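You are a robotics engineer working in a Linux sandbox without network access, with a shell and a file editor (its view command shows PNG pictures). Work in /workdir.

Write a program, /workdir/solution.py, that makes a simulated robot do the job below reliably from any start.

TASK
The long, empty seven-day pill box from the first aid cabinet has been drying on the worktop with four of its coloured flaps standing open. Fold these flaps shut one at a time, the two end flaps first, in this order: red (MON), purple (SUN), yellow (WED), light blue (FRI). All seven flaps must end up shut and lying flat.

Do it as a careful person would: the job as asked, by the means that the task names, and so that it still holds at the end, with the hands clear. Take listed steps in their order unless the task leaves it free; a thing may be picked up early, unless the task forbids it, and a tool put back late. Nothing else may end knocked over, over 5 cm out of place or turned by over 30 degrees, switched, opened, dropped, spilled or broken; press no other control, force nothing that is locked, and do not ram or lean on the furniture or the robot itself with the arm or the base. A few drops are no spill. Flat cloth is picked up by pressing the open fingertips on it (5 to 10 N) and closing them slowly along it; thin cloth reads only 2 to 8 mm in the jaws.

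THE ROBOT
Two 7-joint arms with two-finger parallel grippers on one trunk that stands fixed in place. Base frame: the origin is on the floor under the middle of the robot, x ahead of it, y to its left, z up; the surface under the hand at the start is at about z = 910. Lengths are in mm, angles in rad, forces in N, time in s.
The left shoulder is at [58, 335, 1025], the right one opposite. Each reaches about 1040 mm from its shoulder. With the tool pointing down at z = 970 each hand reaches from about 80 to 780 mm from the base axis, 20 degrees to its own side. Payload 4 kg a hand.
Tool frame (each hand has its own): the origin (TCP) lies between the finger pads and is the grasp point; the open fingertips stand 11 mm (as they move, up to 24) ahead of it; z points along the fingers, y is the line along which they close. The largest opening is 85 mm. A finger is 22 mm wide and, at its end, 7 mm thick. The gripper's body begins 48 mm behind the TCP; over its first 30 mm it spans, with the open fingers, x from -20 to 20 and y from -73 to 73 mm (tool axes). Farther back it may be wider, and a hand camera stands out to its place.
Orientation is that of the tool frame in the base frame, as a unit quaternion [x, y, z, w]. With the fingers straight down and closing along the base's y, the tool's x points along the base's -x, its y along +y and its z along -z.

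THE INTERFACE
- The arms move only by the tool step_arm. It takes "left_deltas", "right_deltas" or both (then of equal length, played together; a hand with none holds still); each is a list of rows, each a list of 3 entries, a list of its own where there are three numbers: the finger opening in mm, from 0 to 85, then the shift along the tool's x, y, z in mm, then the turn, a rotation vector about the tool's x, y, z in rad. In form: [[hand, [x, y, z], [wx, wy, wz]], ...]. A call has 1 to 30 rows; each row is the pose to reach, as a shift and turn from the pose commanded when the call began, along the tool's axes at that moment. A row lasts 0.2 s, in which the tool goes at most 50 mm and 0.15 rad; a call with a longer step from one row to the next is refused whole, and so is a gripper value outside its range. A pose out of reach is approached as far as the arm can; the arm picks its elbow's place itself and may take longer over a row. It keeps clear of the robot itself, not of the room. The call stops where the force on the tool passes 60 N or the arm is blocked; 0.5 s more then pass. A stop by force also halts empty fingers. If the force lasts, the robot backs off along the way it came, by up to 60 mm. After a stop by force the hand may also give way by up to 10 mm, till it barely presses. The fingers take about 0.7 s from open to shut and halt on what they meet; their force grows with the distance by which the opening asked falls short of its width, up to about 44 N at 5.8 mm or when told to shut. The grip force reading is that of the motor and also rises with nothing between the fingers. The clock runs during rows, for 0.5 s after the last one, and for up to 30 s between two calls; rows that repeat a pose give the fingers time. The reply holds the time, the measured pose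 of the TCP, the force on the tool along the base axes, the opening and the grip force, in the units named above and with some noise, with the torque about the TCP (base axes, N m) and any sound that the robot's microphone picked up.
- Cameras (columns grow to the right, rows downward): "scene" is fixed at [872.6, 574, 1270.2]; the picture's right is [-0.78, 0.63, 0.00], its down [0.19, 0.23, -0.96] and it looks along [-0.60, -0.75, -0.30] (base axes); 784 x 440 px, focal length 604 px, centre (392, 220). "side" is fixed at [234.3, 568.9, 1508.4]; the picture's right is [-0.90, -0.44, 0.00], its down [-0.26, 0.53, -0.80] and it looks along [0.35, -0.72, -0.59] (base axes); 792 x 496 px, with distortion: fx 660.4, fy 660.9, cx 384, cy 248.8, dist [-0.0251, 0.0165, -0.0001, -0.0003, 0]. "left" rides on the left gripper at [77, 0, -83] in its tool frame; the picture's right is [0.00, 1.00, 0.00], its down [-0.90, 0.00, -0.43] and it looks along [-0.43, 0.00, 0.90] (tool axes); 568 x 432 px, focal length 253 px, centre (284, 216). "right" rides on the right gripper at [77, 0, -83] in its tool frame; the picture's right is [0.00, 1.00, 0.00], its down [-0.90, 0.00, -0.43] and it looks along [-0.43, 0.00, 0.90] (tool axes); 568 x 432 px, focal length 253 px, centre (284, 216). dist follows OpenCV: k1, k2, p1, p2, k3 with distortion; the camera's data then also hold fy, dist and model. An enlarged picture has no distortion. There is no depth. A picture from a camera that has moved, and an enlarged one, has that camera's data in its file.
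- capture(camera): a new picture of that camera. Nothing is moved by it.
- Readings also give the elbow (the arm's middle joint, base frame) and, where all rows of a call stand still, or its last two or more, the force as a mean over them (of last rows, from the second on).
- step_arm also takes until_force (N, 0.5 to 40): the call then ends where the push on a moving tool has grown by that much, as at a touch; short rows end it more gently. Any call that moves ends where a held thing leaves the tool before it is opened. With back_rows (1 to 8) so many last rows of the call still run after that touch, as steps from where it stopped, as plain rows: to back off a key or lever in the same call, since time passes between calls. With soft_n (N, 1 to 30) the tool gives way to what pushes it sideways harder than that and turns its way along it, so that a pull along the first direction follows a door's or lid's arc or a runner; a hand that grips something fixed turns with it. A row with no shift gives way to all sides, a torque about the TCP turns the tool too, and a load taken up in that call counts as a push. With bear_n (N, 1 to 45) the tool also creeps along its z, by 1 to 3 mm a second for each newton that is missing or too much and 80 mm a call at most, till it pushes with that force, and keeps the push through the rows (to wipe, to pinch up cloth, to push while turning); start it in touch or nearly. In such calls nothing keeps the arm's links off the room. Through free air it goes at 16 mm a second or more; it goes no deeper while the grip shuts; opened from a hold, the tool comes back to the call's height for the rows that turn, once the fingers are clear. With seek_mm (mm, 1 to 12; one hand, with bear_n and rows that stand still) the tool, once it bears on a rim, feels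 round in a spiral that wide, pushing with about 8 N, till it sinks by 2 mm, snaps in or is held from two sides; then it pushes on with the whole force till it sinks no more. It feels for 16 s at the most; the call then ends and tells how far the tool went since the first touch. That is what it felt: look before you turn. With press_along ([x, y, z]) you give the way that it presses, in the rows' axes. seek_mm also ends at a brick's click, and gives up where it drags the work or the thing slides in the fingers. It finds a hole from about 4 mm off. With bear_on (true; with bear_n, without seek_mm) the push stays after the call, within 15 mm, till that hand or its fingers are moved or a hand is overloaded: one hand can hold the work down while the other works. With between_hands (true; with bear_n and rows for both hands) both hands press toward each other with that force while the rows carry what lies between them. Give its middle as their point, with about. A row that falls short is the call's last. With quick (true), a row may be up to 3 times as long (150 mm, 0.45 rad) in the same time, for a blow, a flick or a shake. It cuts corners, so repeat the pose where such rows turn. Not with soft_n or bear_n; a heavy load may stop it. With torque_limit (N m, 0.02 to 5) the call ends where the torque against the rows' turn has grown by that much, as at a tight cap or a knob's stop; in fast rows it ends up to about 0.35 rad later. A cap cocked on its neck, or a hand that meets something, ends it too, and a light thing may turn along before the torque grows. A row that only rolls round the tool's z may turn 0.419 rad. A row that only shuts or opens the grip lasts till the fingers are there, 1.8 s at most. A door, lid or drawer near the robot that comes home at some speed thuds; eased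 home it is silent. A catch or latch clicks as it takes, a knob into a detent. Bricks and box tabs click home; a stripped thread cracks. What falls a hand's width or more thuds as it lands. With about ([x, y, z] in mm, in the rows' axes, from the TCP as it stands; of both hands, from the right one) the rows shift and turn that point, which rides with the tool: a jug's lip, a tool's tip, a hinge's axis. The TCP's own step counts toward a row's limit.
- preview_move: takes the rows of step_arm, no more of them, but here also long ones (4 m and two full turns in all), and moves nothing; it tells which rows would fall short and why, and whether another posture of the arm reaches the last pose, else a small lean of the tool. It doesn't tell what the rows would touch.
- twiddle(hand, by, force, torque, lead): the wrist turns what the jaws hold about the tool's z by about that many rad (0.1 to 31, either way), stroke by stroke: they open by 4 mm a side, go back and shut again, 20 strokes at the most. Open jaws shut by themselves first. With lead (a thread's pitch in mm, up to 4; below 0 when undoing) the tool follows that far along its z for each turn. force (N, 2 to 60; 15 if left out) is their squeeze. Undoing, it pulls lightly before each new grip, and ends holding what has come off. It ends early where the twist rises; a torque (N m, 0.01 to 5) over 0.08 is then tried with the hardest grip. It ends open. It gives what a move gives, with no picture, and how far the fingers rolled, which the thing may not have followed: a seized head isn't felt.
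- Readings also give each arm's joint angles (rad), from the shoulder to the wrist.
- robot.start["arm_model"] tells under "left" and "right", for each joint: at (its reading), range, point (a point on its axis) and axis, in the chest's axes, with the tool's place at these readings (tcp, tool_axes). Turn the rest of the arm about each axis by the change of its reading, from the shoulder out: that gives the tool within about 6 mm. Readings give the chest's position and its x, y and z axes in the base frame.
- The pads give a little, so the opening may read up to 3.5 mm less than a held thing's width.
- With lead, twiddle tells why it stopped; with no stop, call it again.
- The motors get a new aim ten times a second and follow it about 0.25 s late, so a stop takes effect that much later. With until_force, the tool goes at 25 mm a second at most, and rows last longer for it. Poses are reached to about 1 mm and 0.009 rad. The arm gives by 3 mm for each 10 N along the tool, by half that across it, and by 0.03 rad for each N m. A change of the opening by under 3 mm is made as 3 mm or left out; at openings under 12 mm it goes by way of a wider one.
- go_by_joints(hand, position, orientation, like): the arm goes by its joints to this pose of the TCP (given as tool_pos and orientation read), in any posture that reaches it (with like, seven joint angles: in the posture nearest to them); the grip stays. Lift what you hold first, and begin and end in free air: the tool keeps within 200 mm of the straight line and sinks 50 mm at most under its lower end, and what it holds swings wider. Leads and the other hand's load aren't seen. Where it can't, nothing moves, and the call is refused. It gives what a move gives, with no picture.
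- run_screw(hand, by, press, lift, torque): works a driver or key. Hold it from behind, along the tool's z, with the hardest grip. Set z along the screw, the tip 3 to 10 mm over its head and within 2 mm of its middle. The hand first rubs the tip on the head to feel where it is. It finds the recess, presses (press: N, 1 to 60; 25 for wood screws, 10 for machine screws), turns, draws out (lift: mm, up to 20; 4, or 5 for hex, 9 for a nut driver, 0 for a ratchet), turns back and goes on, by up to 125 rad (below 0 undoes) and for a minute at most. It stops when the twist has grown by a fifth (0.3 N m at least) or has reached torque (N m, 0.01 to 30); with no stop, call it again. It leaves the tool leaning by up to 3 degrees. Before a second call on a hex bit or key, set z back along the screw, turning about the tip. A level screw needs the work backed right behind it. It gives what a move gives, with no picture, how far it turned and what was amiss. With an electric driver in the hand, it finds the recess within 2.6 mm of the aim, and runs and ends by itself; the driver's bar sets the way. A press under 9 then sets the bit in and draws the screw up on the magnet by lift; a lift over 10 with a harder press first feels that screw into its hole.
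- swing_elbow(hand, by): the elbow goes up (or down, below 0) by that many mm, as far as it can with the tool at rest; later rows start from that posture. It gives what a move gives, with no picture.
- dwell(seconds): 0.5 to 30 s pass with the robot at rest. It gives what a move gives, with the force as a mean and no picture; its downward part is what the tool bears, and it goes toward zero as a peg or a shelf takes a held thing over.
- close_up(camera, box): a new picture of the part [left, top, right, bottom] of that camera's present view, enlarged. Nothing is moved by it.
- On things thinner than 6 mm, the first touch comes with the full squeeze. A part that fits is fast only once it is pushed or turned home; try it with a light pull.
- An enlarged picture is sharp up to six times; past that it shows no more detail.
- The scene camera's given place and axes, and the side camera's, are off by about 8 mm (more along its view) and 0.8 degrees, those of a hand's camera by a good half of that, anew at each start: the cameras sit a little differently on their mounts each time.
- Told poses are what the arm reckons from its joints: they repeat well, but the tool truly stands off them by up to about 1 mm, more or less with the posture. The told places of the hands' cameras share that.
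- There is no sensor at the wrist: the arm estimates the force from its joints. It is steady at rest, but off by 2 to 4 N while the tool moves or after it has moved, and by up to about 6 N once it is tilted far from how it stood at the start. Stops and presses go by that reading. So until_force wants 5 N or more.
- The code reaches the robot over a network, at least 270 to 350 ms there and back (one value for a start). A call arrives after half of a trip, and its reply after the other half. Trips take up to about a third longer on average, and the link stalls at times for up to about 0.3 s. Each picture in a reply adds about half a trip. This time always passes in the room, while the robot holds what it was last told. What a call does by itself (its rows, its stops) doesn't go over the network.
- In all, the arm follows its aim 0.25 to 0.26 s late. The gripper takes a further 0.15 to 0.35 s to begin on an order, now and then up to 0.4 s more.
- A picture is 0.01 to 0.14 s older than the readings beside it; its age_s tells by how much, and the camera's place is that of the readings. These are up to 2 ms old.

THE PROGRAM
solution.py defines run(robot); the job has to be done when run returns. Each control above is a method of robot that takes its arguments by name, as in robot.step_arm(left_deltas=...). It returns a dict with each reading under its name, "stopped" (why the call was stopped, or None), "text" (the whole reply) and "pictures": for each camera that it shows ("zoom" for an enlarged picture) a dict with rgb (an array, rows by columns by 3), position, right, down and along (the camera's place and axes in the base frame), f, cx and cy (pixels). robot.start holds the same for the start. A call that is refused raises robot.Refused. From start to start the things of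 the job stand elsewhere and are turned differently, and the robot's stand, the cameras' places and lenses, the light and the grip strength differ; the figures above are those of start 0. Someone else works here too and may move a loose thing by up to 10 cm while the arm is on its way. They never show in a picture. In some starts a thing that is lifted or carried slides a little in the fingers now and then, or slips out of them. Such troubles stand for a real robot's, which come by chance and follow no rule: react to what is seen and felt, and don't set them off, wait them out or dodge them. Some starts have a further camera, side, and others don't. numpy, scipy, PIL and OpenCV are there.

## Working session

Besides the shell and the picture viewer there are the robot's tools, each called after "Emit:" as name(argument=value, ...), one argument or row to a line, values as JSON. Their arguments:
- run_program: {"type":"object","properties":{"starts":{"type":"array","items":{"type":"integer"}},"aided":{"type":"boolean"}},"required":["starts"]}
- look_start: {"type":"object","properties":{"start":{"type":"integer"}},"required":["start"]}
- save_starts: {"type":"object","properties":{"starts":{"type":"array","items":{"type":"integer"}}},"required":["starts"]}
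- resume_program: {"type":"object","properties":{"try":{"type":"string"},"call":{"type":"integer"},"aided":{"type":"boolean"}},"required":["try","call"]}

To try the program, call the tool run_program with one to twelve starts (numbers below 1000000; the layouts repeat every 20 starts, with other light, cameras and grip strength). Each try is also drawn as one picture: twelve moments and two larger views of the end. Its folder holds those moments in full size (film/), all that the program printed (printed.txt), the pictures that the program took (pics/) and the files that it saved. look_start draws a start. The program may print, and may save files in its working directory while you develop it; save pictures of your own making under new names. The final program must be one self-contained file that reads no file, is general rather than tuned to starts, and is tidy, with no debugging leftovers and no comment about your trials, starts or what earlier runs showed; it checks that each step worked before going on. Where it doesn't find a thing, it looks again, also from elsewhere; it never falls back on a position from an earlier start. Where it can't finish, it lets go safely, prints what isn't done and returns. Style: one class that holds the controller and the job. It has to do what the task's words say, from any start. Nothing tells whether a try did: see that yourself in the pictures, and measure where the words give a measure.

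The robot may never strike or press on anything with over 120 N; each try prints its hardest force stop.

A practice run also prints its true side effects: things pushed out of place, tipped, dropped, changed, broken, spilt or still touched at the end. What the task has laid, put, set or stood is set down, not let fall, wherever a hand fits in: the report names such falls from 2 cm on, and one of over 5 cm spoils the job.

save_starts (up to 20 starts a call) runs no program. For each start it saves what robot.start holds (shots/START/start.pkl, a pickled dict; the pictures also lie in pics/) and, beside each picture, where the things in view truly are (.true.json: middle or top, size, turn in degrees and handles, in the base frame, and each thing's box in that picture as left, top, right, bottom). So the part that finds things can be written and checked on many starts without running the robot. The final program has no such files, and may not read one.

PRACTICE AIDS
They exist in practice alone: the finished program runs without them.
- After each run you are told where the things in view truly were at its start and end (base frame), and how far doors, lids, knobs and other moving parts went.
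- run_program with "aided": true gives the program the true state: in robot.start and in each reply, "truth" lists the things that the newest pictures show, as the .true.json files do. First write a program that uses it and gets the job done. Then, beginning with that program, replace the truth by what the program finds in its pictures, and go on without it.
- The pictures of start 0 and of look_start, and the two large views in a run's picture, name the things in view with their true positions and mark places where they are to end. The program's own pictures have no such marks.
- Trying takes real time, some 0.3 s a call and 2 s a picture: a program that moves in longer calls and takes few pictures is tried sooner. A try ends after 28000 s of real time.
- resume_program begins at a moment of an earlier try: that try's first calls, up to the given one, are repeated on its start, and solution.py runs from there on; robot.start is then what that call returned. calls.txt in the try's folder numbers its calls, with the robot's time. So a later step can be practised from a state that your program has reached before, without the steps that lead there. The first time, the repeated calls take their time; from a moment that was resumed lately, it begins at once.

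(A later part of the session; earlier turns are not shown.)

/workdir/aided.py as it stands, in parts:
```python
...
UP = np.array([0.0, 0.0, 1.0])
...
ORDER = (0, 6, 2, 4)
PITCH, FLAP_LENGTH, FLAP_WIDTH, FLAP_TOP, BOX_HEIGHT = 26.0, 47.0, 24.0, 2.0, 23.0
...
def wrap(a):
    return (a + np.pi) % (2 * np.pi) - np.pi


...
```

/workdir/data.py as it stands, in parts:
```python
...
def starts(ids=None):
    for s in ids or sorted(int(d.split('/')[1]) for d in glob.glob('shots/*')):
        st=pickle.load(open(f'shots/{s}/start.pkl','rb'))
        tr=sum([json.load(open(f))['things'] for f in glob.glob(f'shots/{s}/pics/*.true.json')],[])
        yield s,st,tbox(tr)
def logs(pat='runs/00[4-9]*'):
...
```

View /workdir/v/a.png

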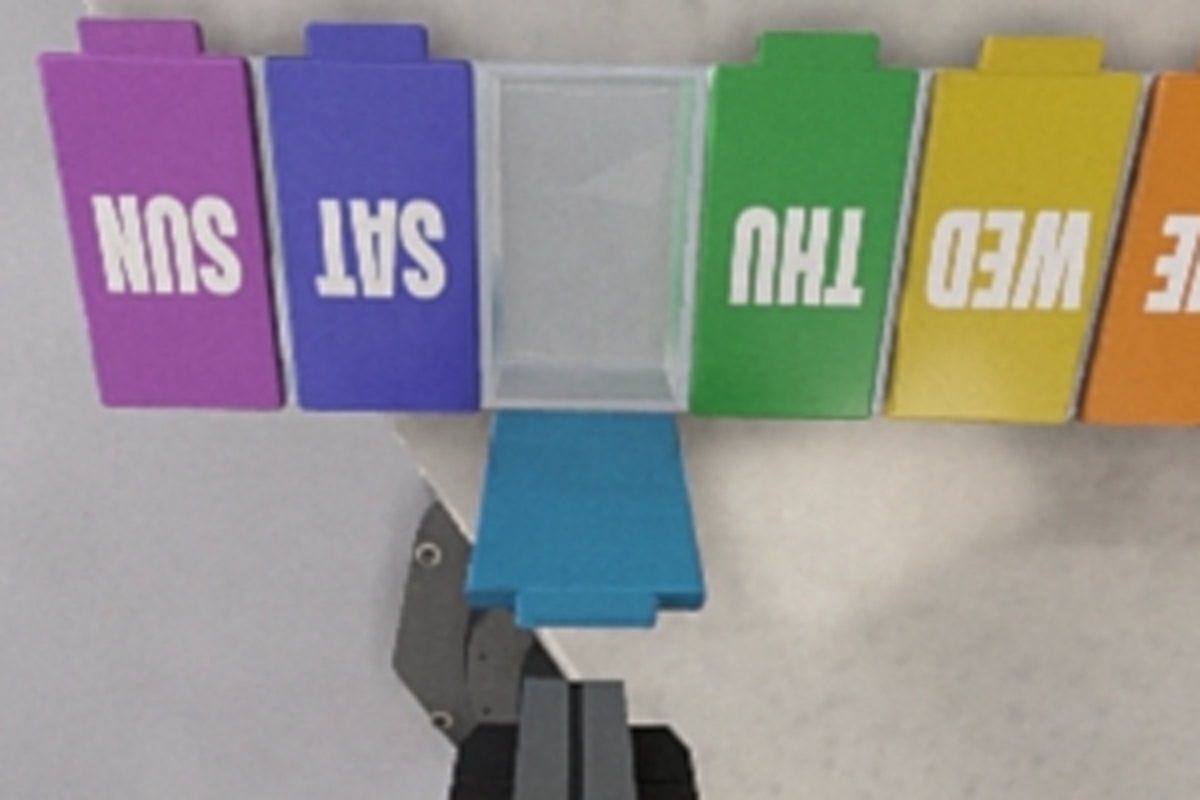

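```bash
cd /workdir; cat > vis.py <<'E'
import itertools
import cv2
import numpy as np
from aided import UP, PITCH, ORDER
HUES = np.array([1, 29, 51, 127, 202, 240, 289])
HUE_SPAN = np.array([14, 11, 11, 30, 17, 18, 24])
SHAPE = [1.0, 43.0, 12.2, -0.5, 2.3, 47.0, 7.0, -0.5, 1.8]
def parts(s):
    return np.array([list(itertools.product((-s[2], s[2]), (s[0], s[1]), (s[3], s[4]))), list(itertools.product((-s[6], s[6]), (s[1], s[5]), (s[7], s[8])))])
PARTS = parts(SHAPE)
HINGE_Z = 933.0

class Box:
    def __init__(self, origin, yaw, angles):
        self.origin, self.yaw, self.angles = np.array(origin, float), yaw, np.array(angles, float)
        self.along = np.array([np.cos(yaw), np.sin(yaw), 0.0])
        self.front = np.array([np.sin(yaw), -np.cos(yaw), 0.0])

    def hinge(self, i):
        return self.origin + (i - 3) * PITCH * self.along

    def outward(self, angle):
        return np.cos(np.radians(angle)) * self.front + np.sin(np.radians(angle)) * UP

    def on_flap(self, i, local):
        return self.hinge(i) + np.asarray(local) @ np.array([self.along, self.outward(self.angles[i]), self.outward(self.angles[i] + 90)])

    def with_angle(self, i, angle):
        box = Box(self.origin, self.yaw, self.angles)
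        box.angles[i] = angle
        return box

    def apart(self, other):
        return max(np.linalg.norm(self.hinge(i) - other.hinge(i)) for i in (0, 6))


class View:
    def __init__(self, picture):
        self.eye = np.array(picture["position"], float)
        self.axes = np.array([picture[k] for k in ("right", "down", "along")], float)
        self.f, self.centre = picture["f"], np.array([picture["cx"], picture["cy"]]) - 0.5
        rgb = np.ascontiguousarray(picture["rgb"])
        if picture.get("dist") is not None:
            lens = np.array([[self.f, 0, self.centre[0]], [0, picture["fy"], self.centre[1]], [0, 0, 1]])
            ideal = lens.copy()
            ideal[1, 1] = self.f
            rgb = cv2.undistort(rgb, lens, np.array(picture["dist"], float), None, ideal)
        pixels = rgb[::4, ::4].reshape(-1, 3).astype(np.float32)
        pixels = pixels[pixels.max(axis=1) < 250]
        light = pixels.sum(axis=1)
        white = np.median(pixels[light >= np.median(light)], axis=0)
        hue, saturation, value = cv2.split(cv2.cvtColor(cv2.GaussianBlur(rgb.astype(np.float32), (0, 0), 0.6) / white, cv2.COLOR_RGB2HSV))
        chroma = saturation * value
        kernel = np.ones((7, 7), np.uint8)
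        self.colour = []
        for middle, span in zip(HUES, HUE_SPAN):
            own = chroma * ((np.abs((hue - middle + 180) % 360 - 180) < span) & (saturation > 0.1))
            own = own / np.maximum(cv2.dilate(own, kernel), 0.32)
            self.colour.append(cv2.morphologyEx(own, cv2.MORPH_CLOSE, kernel))
        self.colour = np.array(self.colour)
        self.lit = (value > 0.35) | (self.colour.max(axis=0) > 0.5)

    def project(self, points):
        q = (points - self.eye) @ self.axes.T
        return self.centre + self.f * q[..., :2] / np.maximum(q[..., 2:], 1.0)

    def on_level(self, pixel, z):
        ray = np.append((pixel - self.centre) / self.f, 1) @ self.axes
        return self.eye + ray * (z - self.eye[2]) / min(ray[2], -1e-3)

    def blobs(self, i):
        _, _, stats, middles = cv2.connectedComponentsWithStats((self.colour[i] > 0.6).astype(np.uint8))
        return [middles[k] for k in np.argsort(-stats[1:, 4])[:8] + 1 if stats[k, 4] >= 10]

    def guesses(self, angles, z):
        level = Box([0, 0, z], 0.0, angles)
        model = [level.on_flap(i, [0, 23, 1]) for i in range(7)]
        spots = [(i, complex(*model[i][:2]), complex(*self.on_level(pixel, model[i][2])[:2])) for i in range(7) for pixel in self.blobs(i)]
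        day, wanted, seen = (np.array(column) for column in zip(*spots)) if spots else (np.zeros(0),) * 3
        found = {}
        for a, b in itertools.combinations(range(len(spots)), 2):
            if day[b] - day[a] < 2:
                continue
            turn = (seen[b] - seen[a]) / (wanted[b] - wanted[a])
            if not 0.7 < abs(turn) < 1.4:
                continue
            near = np.abs(seen[a] + (wanted - wanted[a]) * turn / abs(turn) - seen) < 18
            if len(set(day[near])) >= 3:
                w, s = wanted[near], seen[near]
                yaw = np.angle(np.vdot(w - w.mean(), s - s.mean()))
                middle = s.mean() - w.mean() * np.exp(1j * yaw)
                found[near.tobytes()] = (len(set(day[near])), Box([middle.real, middle.imag, z], yaw, angles))
        return [box for _, box in sorted(found.values(), key=lambda g: -g[0])[:3]]


class Match:
    def __init__(self, view, box):
        self.view = view
        spread = view.project(np.array([box.origin + [x, y, z] for x in (-110, 110) for y in (-110, 110) for z in (0, 50)]))
        spread = view.project(np.array([box.origin + a * box.along + b * box.front + c * UP for a in (-115, 115) for b in (-45, 70) for c in (0, 55)]))
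        size = np.array(view.lit.shape[::-1])
        self.corner = np.clip(spread.min(axis=0), 0, size - 2).astype(int)
        end = np.clip(spread.max(axis=0), self.corner + 2, size).astype(int)
        self.zoom = float(np.clip(round(600 / max(end - self.corner)), 2, 4))
        window = np.s_[self.corner[1]:end[1], self.corner[0]:end[0]]
        self.gain = np.array([cv2.resize(((2 * c - 1) * view.lit)[window].astype(np.float32), None, fx=self.zoom, fy=self.zoom) for c in view.colour])

    def draw(self, box):
        labels = np.zeros(self.gain.shape[1:], np.uint8)
        corners = np.array([box.on_flap(i, PARTS) for i in range(7)])
        pixels = (self.view.project(corners) - self.corner + 0.5) * self.zoom - 0.5
        pixels = np.clip(pixels * 16, -1e6, 1e6).astype(np.int32)
        sideways = np.abs((corners[:, 0, 0] + corners[:, 0, 7]) / 2 @ box.along - self.view.eye @ box.along)
        for i in np.argsort(-sideways):
            for part in pixels[i]:
                cv2.fillConvexPoly(labels, cv2.convexHull(part), int(i) + 1, shift=4)
        return labels

    def tally(self, box):
        labels = self.draw(box).ravel()
        where = np.flatnonzero(labels)
        day = labels[where].astype(np.intp) - 1
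        gain = self.gain.reshape(7, -1)[day, where]
        return np.bincount(day, gain, 7) / self.zoom ** 2, np.bincount(day, np.abs(gain), 7) / self.zoom ** 2

    def score(self, box):
        return self.tally(box)[0].sum()

    def fit(self, box, free_height, step=8.0):
        ray = box.origin - self.view.eye
        moves = [(box.along, 0), (box.front, 0), (np.zeros(3), 1 / 70)]
        if free_height:
            moves.append((2 * ray / np.linalg.norm(ray), 0))
        best = self.score(box)
        while step > 0.1:
            before = best
            for (shift, turn), sign in itertools.product(moves, (step, -step)):
                trial = Box(box.origin + sign * shift, box.yaw + sign * turn, box.angles)
                score = self.score(trial)
                if score > best:
                    box, best = trial, score
            if best == before:
                step /= 2
        return box

    def angle(self, box, i):
        rough = max(range(0, 130, 5), key=lambda a: self.score(box.with_angle(i, a)))
        return max(range(max(rough - 4, -4), rough + 5), key=lambda a: self.score(box.with_angle(i, a)))
E
cat > t_vis.py <<'E'
from data import *
from vis import *
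import time,sys
for s,st,b in starts():
    line=f'{s:3d} '
    for c,p in st['pictures'].items():
        t=time.time(); v=View(p); best=None
        for g in v.guesses([100,0,100,0,100,0,100],933):
            m=Match(v,g); f=m.fit(g,False); a,n=m.tally(f)
            if best is None or a.sum()>best[0].sum(): best=(a,n,f)
        if best is None: line+=f'{c[:2]} --------------------- | '; continue
        a,n,f=best
        line+=f'{c[:2]} e{np.linalg.norm(f.origin-b.origin):4.0f} y{np.degrees(aided.wrap(f.yaw-b.yaw)):4.0f} q{a.sum()/n.sum():.2f} n{((a>0.4*n)&(n>15)).sum()} {time.time()-t:.1f} | '
    print(line)
E
python3 t_vis.py
```

```text
  0 sc e   1 y  -1 q0.78 n7 0.1 | ri e  16 y   1 q0.37 n4 0.2 | le e  13 y  -0 q0.49 n3 0.2 | si e   3 y  -0 q0.86 n7 0.1 | 
  1 sc e  24 y   1 q0.59 n7 0.2 | ri e   5 y   1 q0.63 n6 0.2 | le e   3 y   0 q0.90 n7 0.1 | si e  10 y   0 q0.86 n7 0.1 | 
  2 sc e   3 y   1 q0.72 n7 0.3 | ri e  10 y  -1 q0.35 n3 0.1 | le e   3 y  -0 q0.86 n6 0.1 | si e   1 y   0 q0.87 n7 0.1 | 
  3 sc e  10 y  -2 q0.73 n7 0.1 | ri e   3 y  -1 q0.79 n7 0.2 | le e   5 y   0 q0.75 n6 0.1 | si e  15 y  -0 q0.85 n6 0.1 | 
  4 sc e   8 y  -1 q0.85 n7 0.1 | ri e   4 y   0 q0.15 n3 0.2 | le e   5 y  -0 q0.15 n3 0.3 | si e  10 y  -1 q0.93 n7 0.1 | 
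  5 sc e  12 y   0 q0.67 n5 0.3 | ri e   8 y   0 q0.51 n5 0.4 | le e   6 y   1 q0.60 n5 0.5 | si e   4 y   0 q0.90 n7 0.1 | 
  6 sc e  10 y  -0 q0.85 n7 0.1 | ri e   2 y  -1 q0.49 n3 0.2 | le e   7 y  -1 q0.76 n5 0.1 | si e   7 y  -0 q0.75 n7 0.4 | 
  7 sc e   4 y  -0 q0.86 n7 0.2 | ri --------------------- | le e   6 y  -1 q0.27 n4 0.2 | si e  10 y  -0 q0.95 n7 0.1 | 
  8 sc e  14 y  -0 q0.82 n7 0.1 | ri e   6 y   1 q0.81 n6 0.1 | le e   5 y  -1 q0.68 n6 0.3 | si e  10 y  -0 q0.62 n4 0.1 | 
  9 sc e  20 y   1 q0.80 n7 0.1 | ri e   6 y   0 q0.85 n5 0.2 | le e  11 y   1 q0.75 n4 0.1 | si e  10 y  -2 q0.90 n7 0.1 | 
 10 sc e  29 y  -2 q0.89 n7 0.1 | ri e  10 y   1 q0.86 n7 0.1 | le e   8 y  -1 q0.70 n5 0.1 | si e  10 y   1 q0.86 n7 0.1 | 
 11 sc e   3 y   0 q0.80 n7 0.1 | ri e   3 y  -0 q0.64 n6 0.3 | le e   3 y   0 q0.73 n6 0.5 | si e   2 y  -0 q0.90 n7 0.1 | 
 12 sc e  16 y   1 q0.88 n7 0.1 | ri e   7 y  -0 q0.49 n5 0.2 | le e   4 y   0 q0.68 n5 0.1 | si e   4 y   0 q0.78 n7 0.4 | 
 13 sc e  23 y   1 q0.81 n7 0.2 | ri e  13 y   2 q0.67 n7 0.1 | le e   9 y  -0 q0.85 n4 0.1 | si e   5 y  -0 q0.69 n6 0.3 | 
 14 sc e  37 y   1 q0.36 n2 0.5 | ri e   2 y   1 q0.89 n7 0.1 | le e   6 y   0 q0.81 n7 0.3 | si e   7 y   1 q0.88 n7 0.1 | 
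 15 sc e   7 y   2 q0.78 n7 0.1 | ri e   8 y  -1 q0.87 n7 0.2 | le e   7 y   1 q0.48 n4 0.1 | si e   8 y   0 q0.88 n7 0.1 | 
 16 sc e  28 y   2 q0.79 n7 0.2 | ri e   4 y  -0 q0.72 n7 0.1 | le e   8 y   1 q0.48 n4 0.3 | si e  13 y   0 q0.87 n6 0.1 | 
 17 sc e  17 y   0 q0.89 n7 0.1 | ri e   9 y  -2 q0.47 n4 0.2 | le e   6 y  -0 q0.84 n6 0.1 | si e  11 y  -0 q0.82 n5 0.1 | 
 18 sc e   7 y   0 q0.91 n7 0.2 | ri e   6 y   1 q0.45 n4 0.3 | le e  13 y   0 q0.74 n4 0.3 | si e   5 y  -1 q0.91 n7 0.1 | 
 19 sc e  20 y  -1 q0.77 n6 0.3 | ri e   4 y  -0 q0.23 n4 0.2 | le e   7 y   0 q0.49 n4 0.1 | si e   9 y   0 q0.94 n7 0.1 | 
```

```bash
cd /workdir; cat > t_shape.py <<'E'
from data import *
import vis
from vis import *
items=[]
for n,e,b in logs():
    if e['tag'] in('view','after6','after4') and not n.startswith('005_start2'):
        v=View(e['pic']); g=v.guesses(b.angles,933)[0]; m=Match(v,g); items.append([m,m.fit(g,True)])
print(len(items))
S=list(vis.SHAPE)
def tot(S):
    vis.PARTS=vis.parts(S); return sum(m.score(f)/m.tally(f)[1].sum()*0+m.score(f) for m,f in items)
for it in range(3):
    best=tot(S)
    for st in (0.5,0.25,0.12):
        for k in range(9):
            if k==4: continue
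            for sg in(st,-st):
                while True:
                    T=list(S); T[k]+=sg; v=tot(T)
                    if v>best: best,S=v,T
                    else: break
    tot(S)
    for x in items: x[1]=x[0].fit(x[1],True,1.0)
    print(np.round(S,2),tot(S))
E
python3 t_shape.py
cat > t_fine.py <<'E'
from data import *
from vis import *
import time,sys
for n,e,b in logs(sys.argv[1] if len(sys.argv)>1 else 'runs/00[4-9]*'):
    if e['tag'] in('view','after6','after4') and not n.startswith('005_start2'):
        t=time.time(); v=View(e['pic']); g=v.guesses(b.angles,933)[0]; m=Match(v,g); f=m.fit(g,True)
        ang=[m.angle(f,i) for i in range(7)]; a,c=m.tally(f); d=f.origin-b.origin
        print(f"{n:12s}{e['tag']:7s} u{d@b.along:5.1f} f{d@b.front:5.1f} z{d[2]:5.1f} yaw{np.degrees(aided.wrap(f.yaw-b.yaw)):5.1f} tool",(d@e['pose'][1]).round(1),ang,f'q{a.sum()/c.sum():.2f} min{(a/(c+1)).min():.2f} {time.time()-t:.1f}s')
E
python3 t_fine.py
```

```text
36
[ 1.13 42.5  11.7  -0.25  2.3  46.    6.63 -0.25  1.05] 286985.59882837534
[ 1.13 41.88 11.58 -0.37  2.3  45.62  6.63  0.12  0.93] 288749.13482438773
[ 1.01 41.88 11.58 -0.25  2.3  45.5   6.75  0.74  0.31] 288986.95350765996
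004_start0  view    u -0.6 f  1.9 z 10.7 yaw -0.4 tool [  2.    0.6 -10.7] [98, 4, 98, 10, 98, 7, 98] q0.85 min0.69 0.5s
004_start0  after6  u -1.6 f  0.9 z 10.1 yaw  0.2 tool [  0.9   1.6 -10.1] [0, 2, 97, 0, 97, -3, 1] q0.81 min0.64 0.6s
004_start0  after4  u -0.8 f  0.9 z 11.8 yaw -0.1 tool [  0.9   0.8 -11.8] [0, 0, 3, 1, 1, 0, 2] q0.80 min0.54 0.7s
004_start9  view    u  1.8 f -4.8 z -4.7 yaw -0.4 tool [-0.8 -1.9  6.6] [96, 4, 96, 4, 96, 2, 96] q0.90 min0.79 0.6s
004_start9  after6  u  0.7 f -6.8 z -5.1 yaw -0.3 tool [-2.4 -0.8  8.1] [0, 2, 96, 1, 99, -1, 0] q0.71 min-0.11 0.7s
004_start9  after4  u  1.8 f -5.4 z -3.8 yaw -0.7 tool [-2.  -1.8  6.3] [0, 1, 1, 1, 0, 0, 1] q0.87 min0.65 0.7s
005_start18 view    u  2.7 f -1.5 z -9.7 yaw  0.3 tool [-4.6 -4.6  7.8] [99, 2, 99, 0, 99, 19, 99] q0.90 min0.81 0.8s
005_start18 after6  u  3.2 f -1.8 z -8.0 yaw  0.5 tool [-4.6 -4.5  6. ] [-2, 1, 98, 0, 97, -3, 4] q0.88 min0.74 0.7s
005_start18 after4  u  3.2 f -2.1 z -7.7 yaw  0.5 tool [-4.8 -4.4  5.7] [-2, 0, 3, 0, -4, -2, 0] q0.92 min0.81 0.7s
005_start5  view    u  0.9 f -5.8 z -5.7 yaw  0.0 tool [-5.  -1.6  6.2] [98, 8, 98, 6, 98, 4, 98] q0.86 min0.73 0.7s
005_start5  after6  u  1.2 f -6.2 z -4.5 yaw -0.2 tool [-5.4 -2.1  5.1] [3, 5, 97, -4, 97, 4, 2] q0.85 min0.75 0.8s
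005_start5  after4  u  0.6 f -7.1 z -3.8 yaw -0.1 tool [-6.5 -1.8  4.4] [2, 0, -3, -4, 1, 4, 2] q0.88 min0.75 0.8s
005_start8  view    u  0.3 f  5.0 z  0.2 yaw -0.0 tool [-0.2 -4.9  1. ] [101, -4, 100, -2, 100, 0, 101] q0.73 min-0.83 0.3s
005_start8  after6  u  0.0 f  3.5 z  3.8 yaw  0.1 tool [-0.2 -4.4 -2.8] [-4, -4, 100, -4, 99, 2, -3] q0.67 min0.19 0.3s
005_start8  after4  u -0.0 f  2.8 z  4.3 yaw  0.0 tool [-0.2 -3.8 -3.4] [-2, -3, -2, -2, 2, 3, -3] q0.84 min0.69 0.4s
005_start9  view    u  1.2 f -5.8 z -6.2 yaw -0.3 tool [-0.8 -1.1  8.4] [98, 3, 95, 3, 95, 2, 95] q0.90 min0.82 0.4s
005_start9  after6  u  1.4 f -6.4 z -5.6 yaw -0.9 tool [-1.5 -0.7  8.5] [2, 1, 92, 1, 93, 3, 2] q0.90 min0.81 0.4s
005_start9  after4  u  1.6 f -6.1 z -4.8 yaw -0.5 tool [-1.9 -0.6  7.7] [1, 1, 1, 0, 1, 1, 1] q0.90 min0.85 0.5s
006_start11 view    u -4.0 f  0.6 z -3.2 yaw -0.2 tool [-2.4  3.2  3.2] [99, 4, 99, 0, 99, 12, 99] q0.90 min0.87 0.7s
006_start11 after6  u -4.1 f  0.3 z -2.0 yaw -0.2 tool [-2.7  3.1  2. ] [3, 3, 98, -4, 98, 5, 3] q0.90 min0.80 0.8s
006_start11 after4  u -3.8 f -0.3 z -1.6 yaw -0.5 tool [-2.9  2.5  1.6] [0, 2, 3, -1, -4, 2, 4] q0.92 min0.75 0.8s
006_start13 view    u -3.3 f -0.7 z-10.7 yaw -0.1 tool [0.2 7.6 8.3] [96, 5, 96, 4, 98, 4, 97] q0.88 min0.78 0.4s
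006_start13 after6  u -3.1 f -1.5 z -9.6 yaw  0.2 tool [-0.4  6.4  7.9] [2, 3, 95, 2, 96, 3, 4] q0.84 min0.74 0.6s
006_start13 after4  u -3.6 f -1.7 z -9.4 yaw  0.5 tool [-1.1  6.4  7.8] [2, 2, 3, 1, 1, 2, 3] q0.85 min0.77 0.8s
006_start17 view    u -3.8 f -3.6 z -0.9 yaw  0.0 tool [-4.2  2.9  1.4] [98, 5, 98, 5, 98, 4, 97] q0.88 min0.83 0.9s
006_start17 after6  u -3.7 f -4.0 z -0.2 yaw -0.0 tool [-4.7  2.6  0.9] [2, 3, 96, 3, 96, 4, 3] q0.86 min0.76 1.0s
006_start17 after4  u -3.8 f -4.3 z  0.0 yaw  0.1 tool [-5.   2.7  0.7] [2, 2, 2, 2, 1, 3, 2] q0.86 min0.74 0.9s
006_start2  view    u -0.6 f -7.7 z-15.5 yaw -0.1 tool [-7.7  0.7 15.5] [98, 4, 98, 7, 98, 2, 98] q0.86 min0.74 0.7s
006_start2  after6  u -0.7 f -8.4 z-14.0 yaw -0.1 tool [-8.3  0.7 14.1] [1, 2, 97, -4, 97, 5, 3] q0.82 min0.68 0.8s
006_start2  after4  u -1.1 f -8.7 z-13.8 yaw -0.1 tool [-8.8  1.1 13.8] [0, -1, 0, -4, -2, 4, 3] q0.85 min0.73 0.9s
006_start38 view    u -3.1 f  6.7 z-12.6 yaw -0.4 tool [ 3.5 -2.5 14. ] [99, 2, 99, -2, 99, 22, 99] q0.79 min0.58 0.7s
006_start38 after6  u -2.6 f  5.5 z-11.8 yaw -0.6 tool [ 2.4 -2.3 12.9] [-1, 2, 98, -3, 98, -4, 6] q0.74 min0.58 0.8s
006_start38 after4  u -2.3 f  5.2 z-11.4 yaw -0.6 tool [ 2.1 -2.4 12.3] [-1, 0, 2, 5, -4, -4, -2] q0.78 min0.59 0.9s
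006_start7  view    u -1.6 f  5.5 z  2.9 yaw -0.8 tool [ 5.5  1.6 -3. ] [98, 3, 98, -4, 98, 4, 98] q0.85 min0.76 0.9s
006_start7  after6  u -1.3 f  5.2 z  3.9 yaw -0.9 tool [ 5.2  1.3 -3.9] [2, 3, 97, -4, 97, 4, 2] q0.85 min0.74 0.9s
006_start7  after4  u -1.5 f  4.9 z  4.4 yaw -0.6 tool [ 4.9  1.5 -4.4] [1, -1, -2, -4, -2, 4, 1] q0.87 min0.78 1.1s
```

```bash
cd /workdir; sed -i 's/            if k==4: continue//' t_shape.py; sed -i 's/^SHAPE = .*/SHAPE = [1.0, 42.0, 11.7, -0.3, 2.3, 45.6, 6.7, 0.0, 1.5]/' vis.py; sed -i 's/for it in range(3)/for it in range(5)/' t_shape.py; python3 t_shape.py
cat > t_dist.py <<'E'
from data import *
from vis import *
off={}
for n,e,b in logs('runs/006*'):
    v=View(e['pic']); R=e['pose'][1]
    if e['tag']=='view':
        g=v.guesses(b.angles,933)[0]; f=Match(v,g).fit(g,True); off[n]=(f.origin-b.origin)@R
    if e['tag'] in('view','hover2','entry0','entry4'):
        g=Box(b.origin+R@off[n],b.yaw,b.angles); m=Match(v,g); f=m.fit(g,True,2); a,c=m.tally(f)
        print(n,e['tag'],'dist %.0f'%np.linalg.norm(b.origin-v.eye),((f.origin-b.origin)@R).round(1),'q%.2f'%(a.sum()/c.sum()), ((v.eye-e['pose'][0])@R).round(1), e['pic']['f'])
E
python3 t_dist.py
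```

```text
36
[ 0.75 41.87 11.7  -0.05  1.68 45.35  6.7   0.13  1.13] 289746.9403829584
[ 0.63 41.62 11.7  -0.05  1.56 45.22  6.7   0.12  1.01] 290011.6405163994
[ 0.51 41.62 11.7  -0.05  1.56 45.22  6.7   0.12  1.01] 290062.38814797625
[ 0.51 41.62 11.7  -0.05  1.56 45.22  6.7   0.12  1.01] 290062.38814797625
[ 0.51 41.62 11.7  -0.05  1.56 45.22  6.7   0.12  1.01] 290062.38814797625
006_start11 view dist 210 [-2.3  3.3  1.7] q0.98 [  75.8    1.1 -105.7] 253.0
006_start11 entry0 dist 139 [-1.9  3.2  1. ] q0.99 [  76.2    0.3 -106.7] 253.0
006_start11 hover2 dist 178 [-2.5  3.3  0.5] q0.95 [  76.5    0.8 -106.2] 253.0
006_start11 entry4 dist 159 [-2.7  2.7  0.2] q0.94 [  76.3   -0.  -106.6] 253.0
006_start13 view dist 286 [0.4 7.3 7. ] q0.97 [  76.6    0.7 -106.7] 253.0
006_start13 entry0 dist 113 [-0.   6.3  4.7] q0.95 [  76.2    0.3 -106.4] 253.0
006_start13 hover2 dist 135 [0.2 6.7 4.8] q0.95 [  76.5    0.5 -106.3] 253.0
006_start13 entry4 dist 121 [0.1 7.1 5.3] q0.91 [  76.4    0.2 -106.3] 253.0
006_start17 view dist 187 [-3.7  2.8 -0.5] q0.97 [  78.3    1.7 -107.8] 253.0
006_start17 entry0 dist 149 [-3.2  2.6 -0.4] q0.98 [  78.     1.  -108.5] 253.0
006_start17 hover2 dist 167 [-3.8  2.7 -0.5] q0.94 [  78.     1.4 -107.2] 253.0
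006_start17 entry4 dist 139 [-4.1  2.6 -1.1] q0.95 [  77.5    0.9 -108.2] 253.0
006_start2 view dist 179 [-7.1  0.7 13.8] q0.94 [  74.5    0.6 -103.2] 253.0
006_start2 entry0 dist 161 [-7.   1.2 12.5] q0.94 [  74.5    0.5 -103.7] 253.0
006_start2 hover2 dist 178 [-7.4  0.6 12.6] q0.90 [  74.6   -0.3 -103. ] 253.0
006_start2 entry4 dist 142 [-7.9  1.3 13.8] q0.91 [  74.7    0.6 -103.3] 253.0
006_start38 view dist 199 [ 4.  -2.4 12. ] q0.87 [  78.8    0.2 -105.4] 253.0
006_start38 entry0 dist 165 [ 4.3 -3.  12. ] q0.90 [  78.5    0.3 -105.7] 253.0
006_start38 hover2 dist 190 [ 3.5 -2.6 11.3] q0.84 [ 7.810e+01  1.000e-01 -1.059e+02] 253.0
006_start38 entry4 dist 154 [ 3.3 -2.3 11.3] q0.82 [  78.4    0.5 -105.4] 253.0
006_start7 view dist 183 [ 6.   1.6 -4.9] q0.94 [  77.5    0.8 -108.5] 253.0
006_start7 entry0 dist 165 [ 7.3  1.5 -4.9] q0.97 [  77.8    1.2 -108.1] 253.0
006_start7 hover2 dist 185 [ 6.1  1.4 -5.4] q0.92 [  76.8    1.1 -108. ] 253.0
006_start7 entry4 dist 147 [ 5.8  1.6 -5.1] q0.94 [  77.7    1.2 -108.3] 253.0
```

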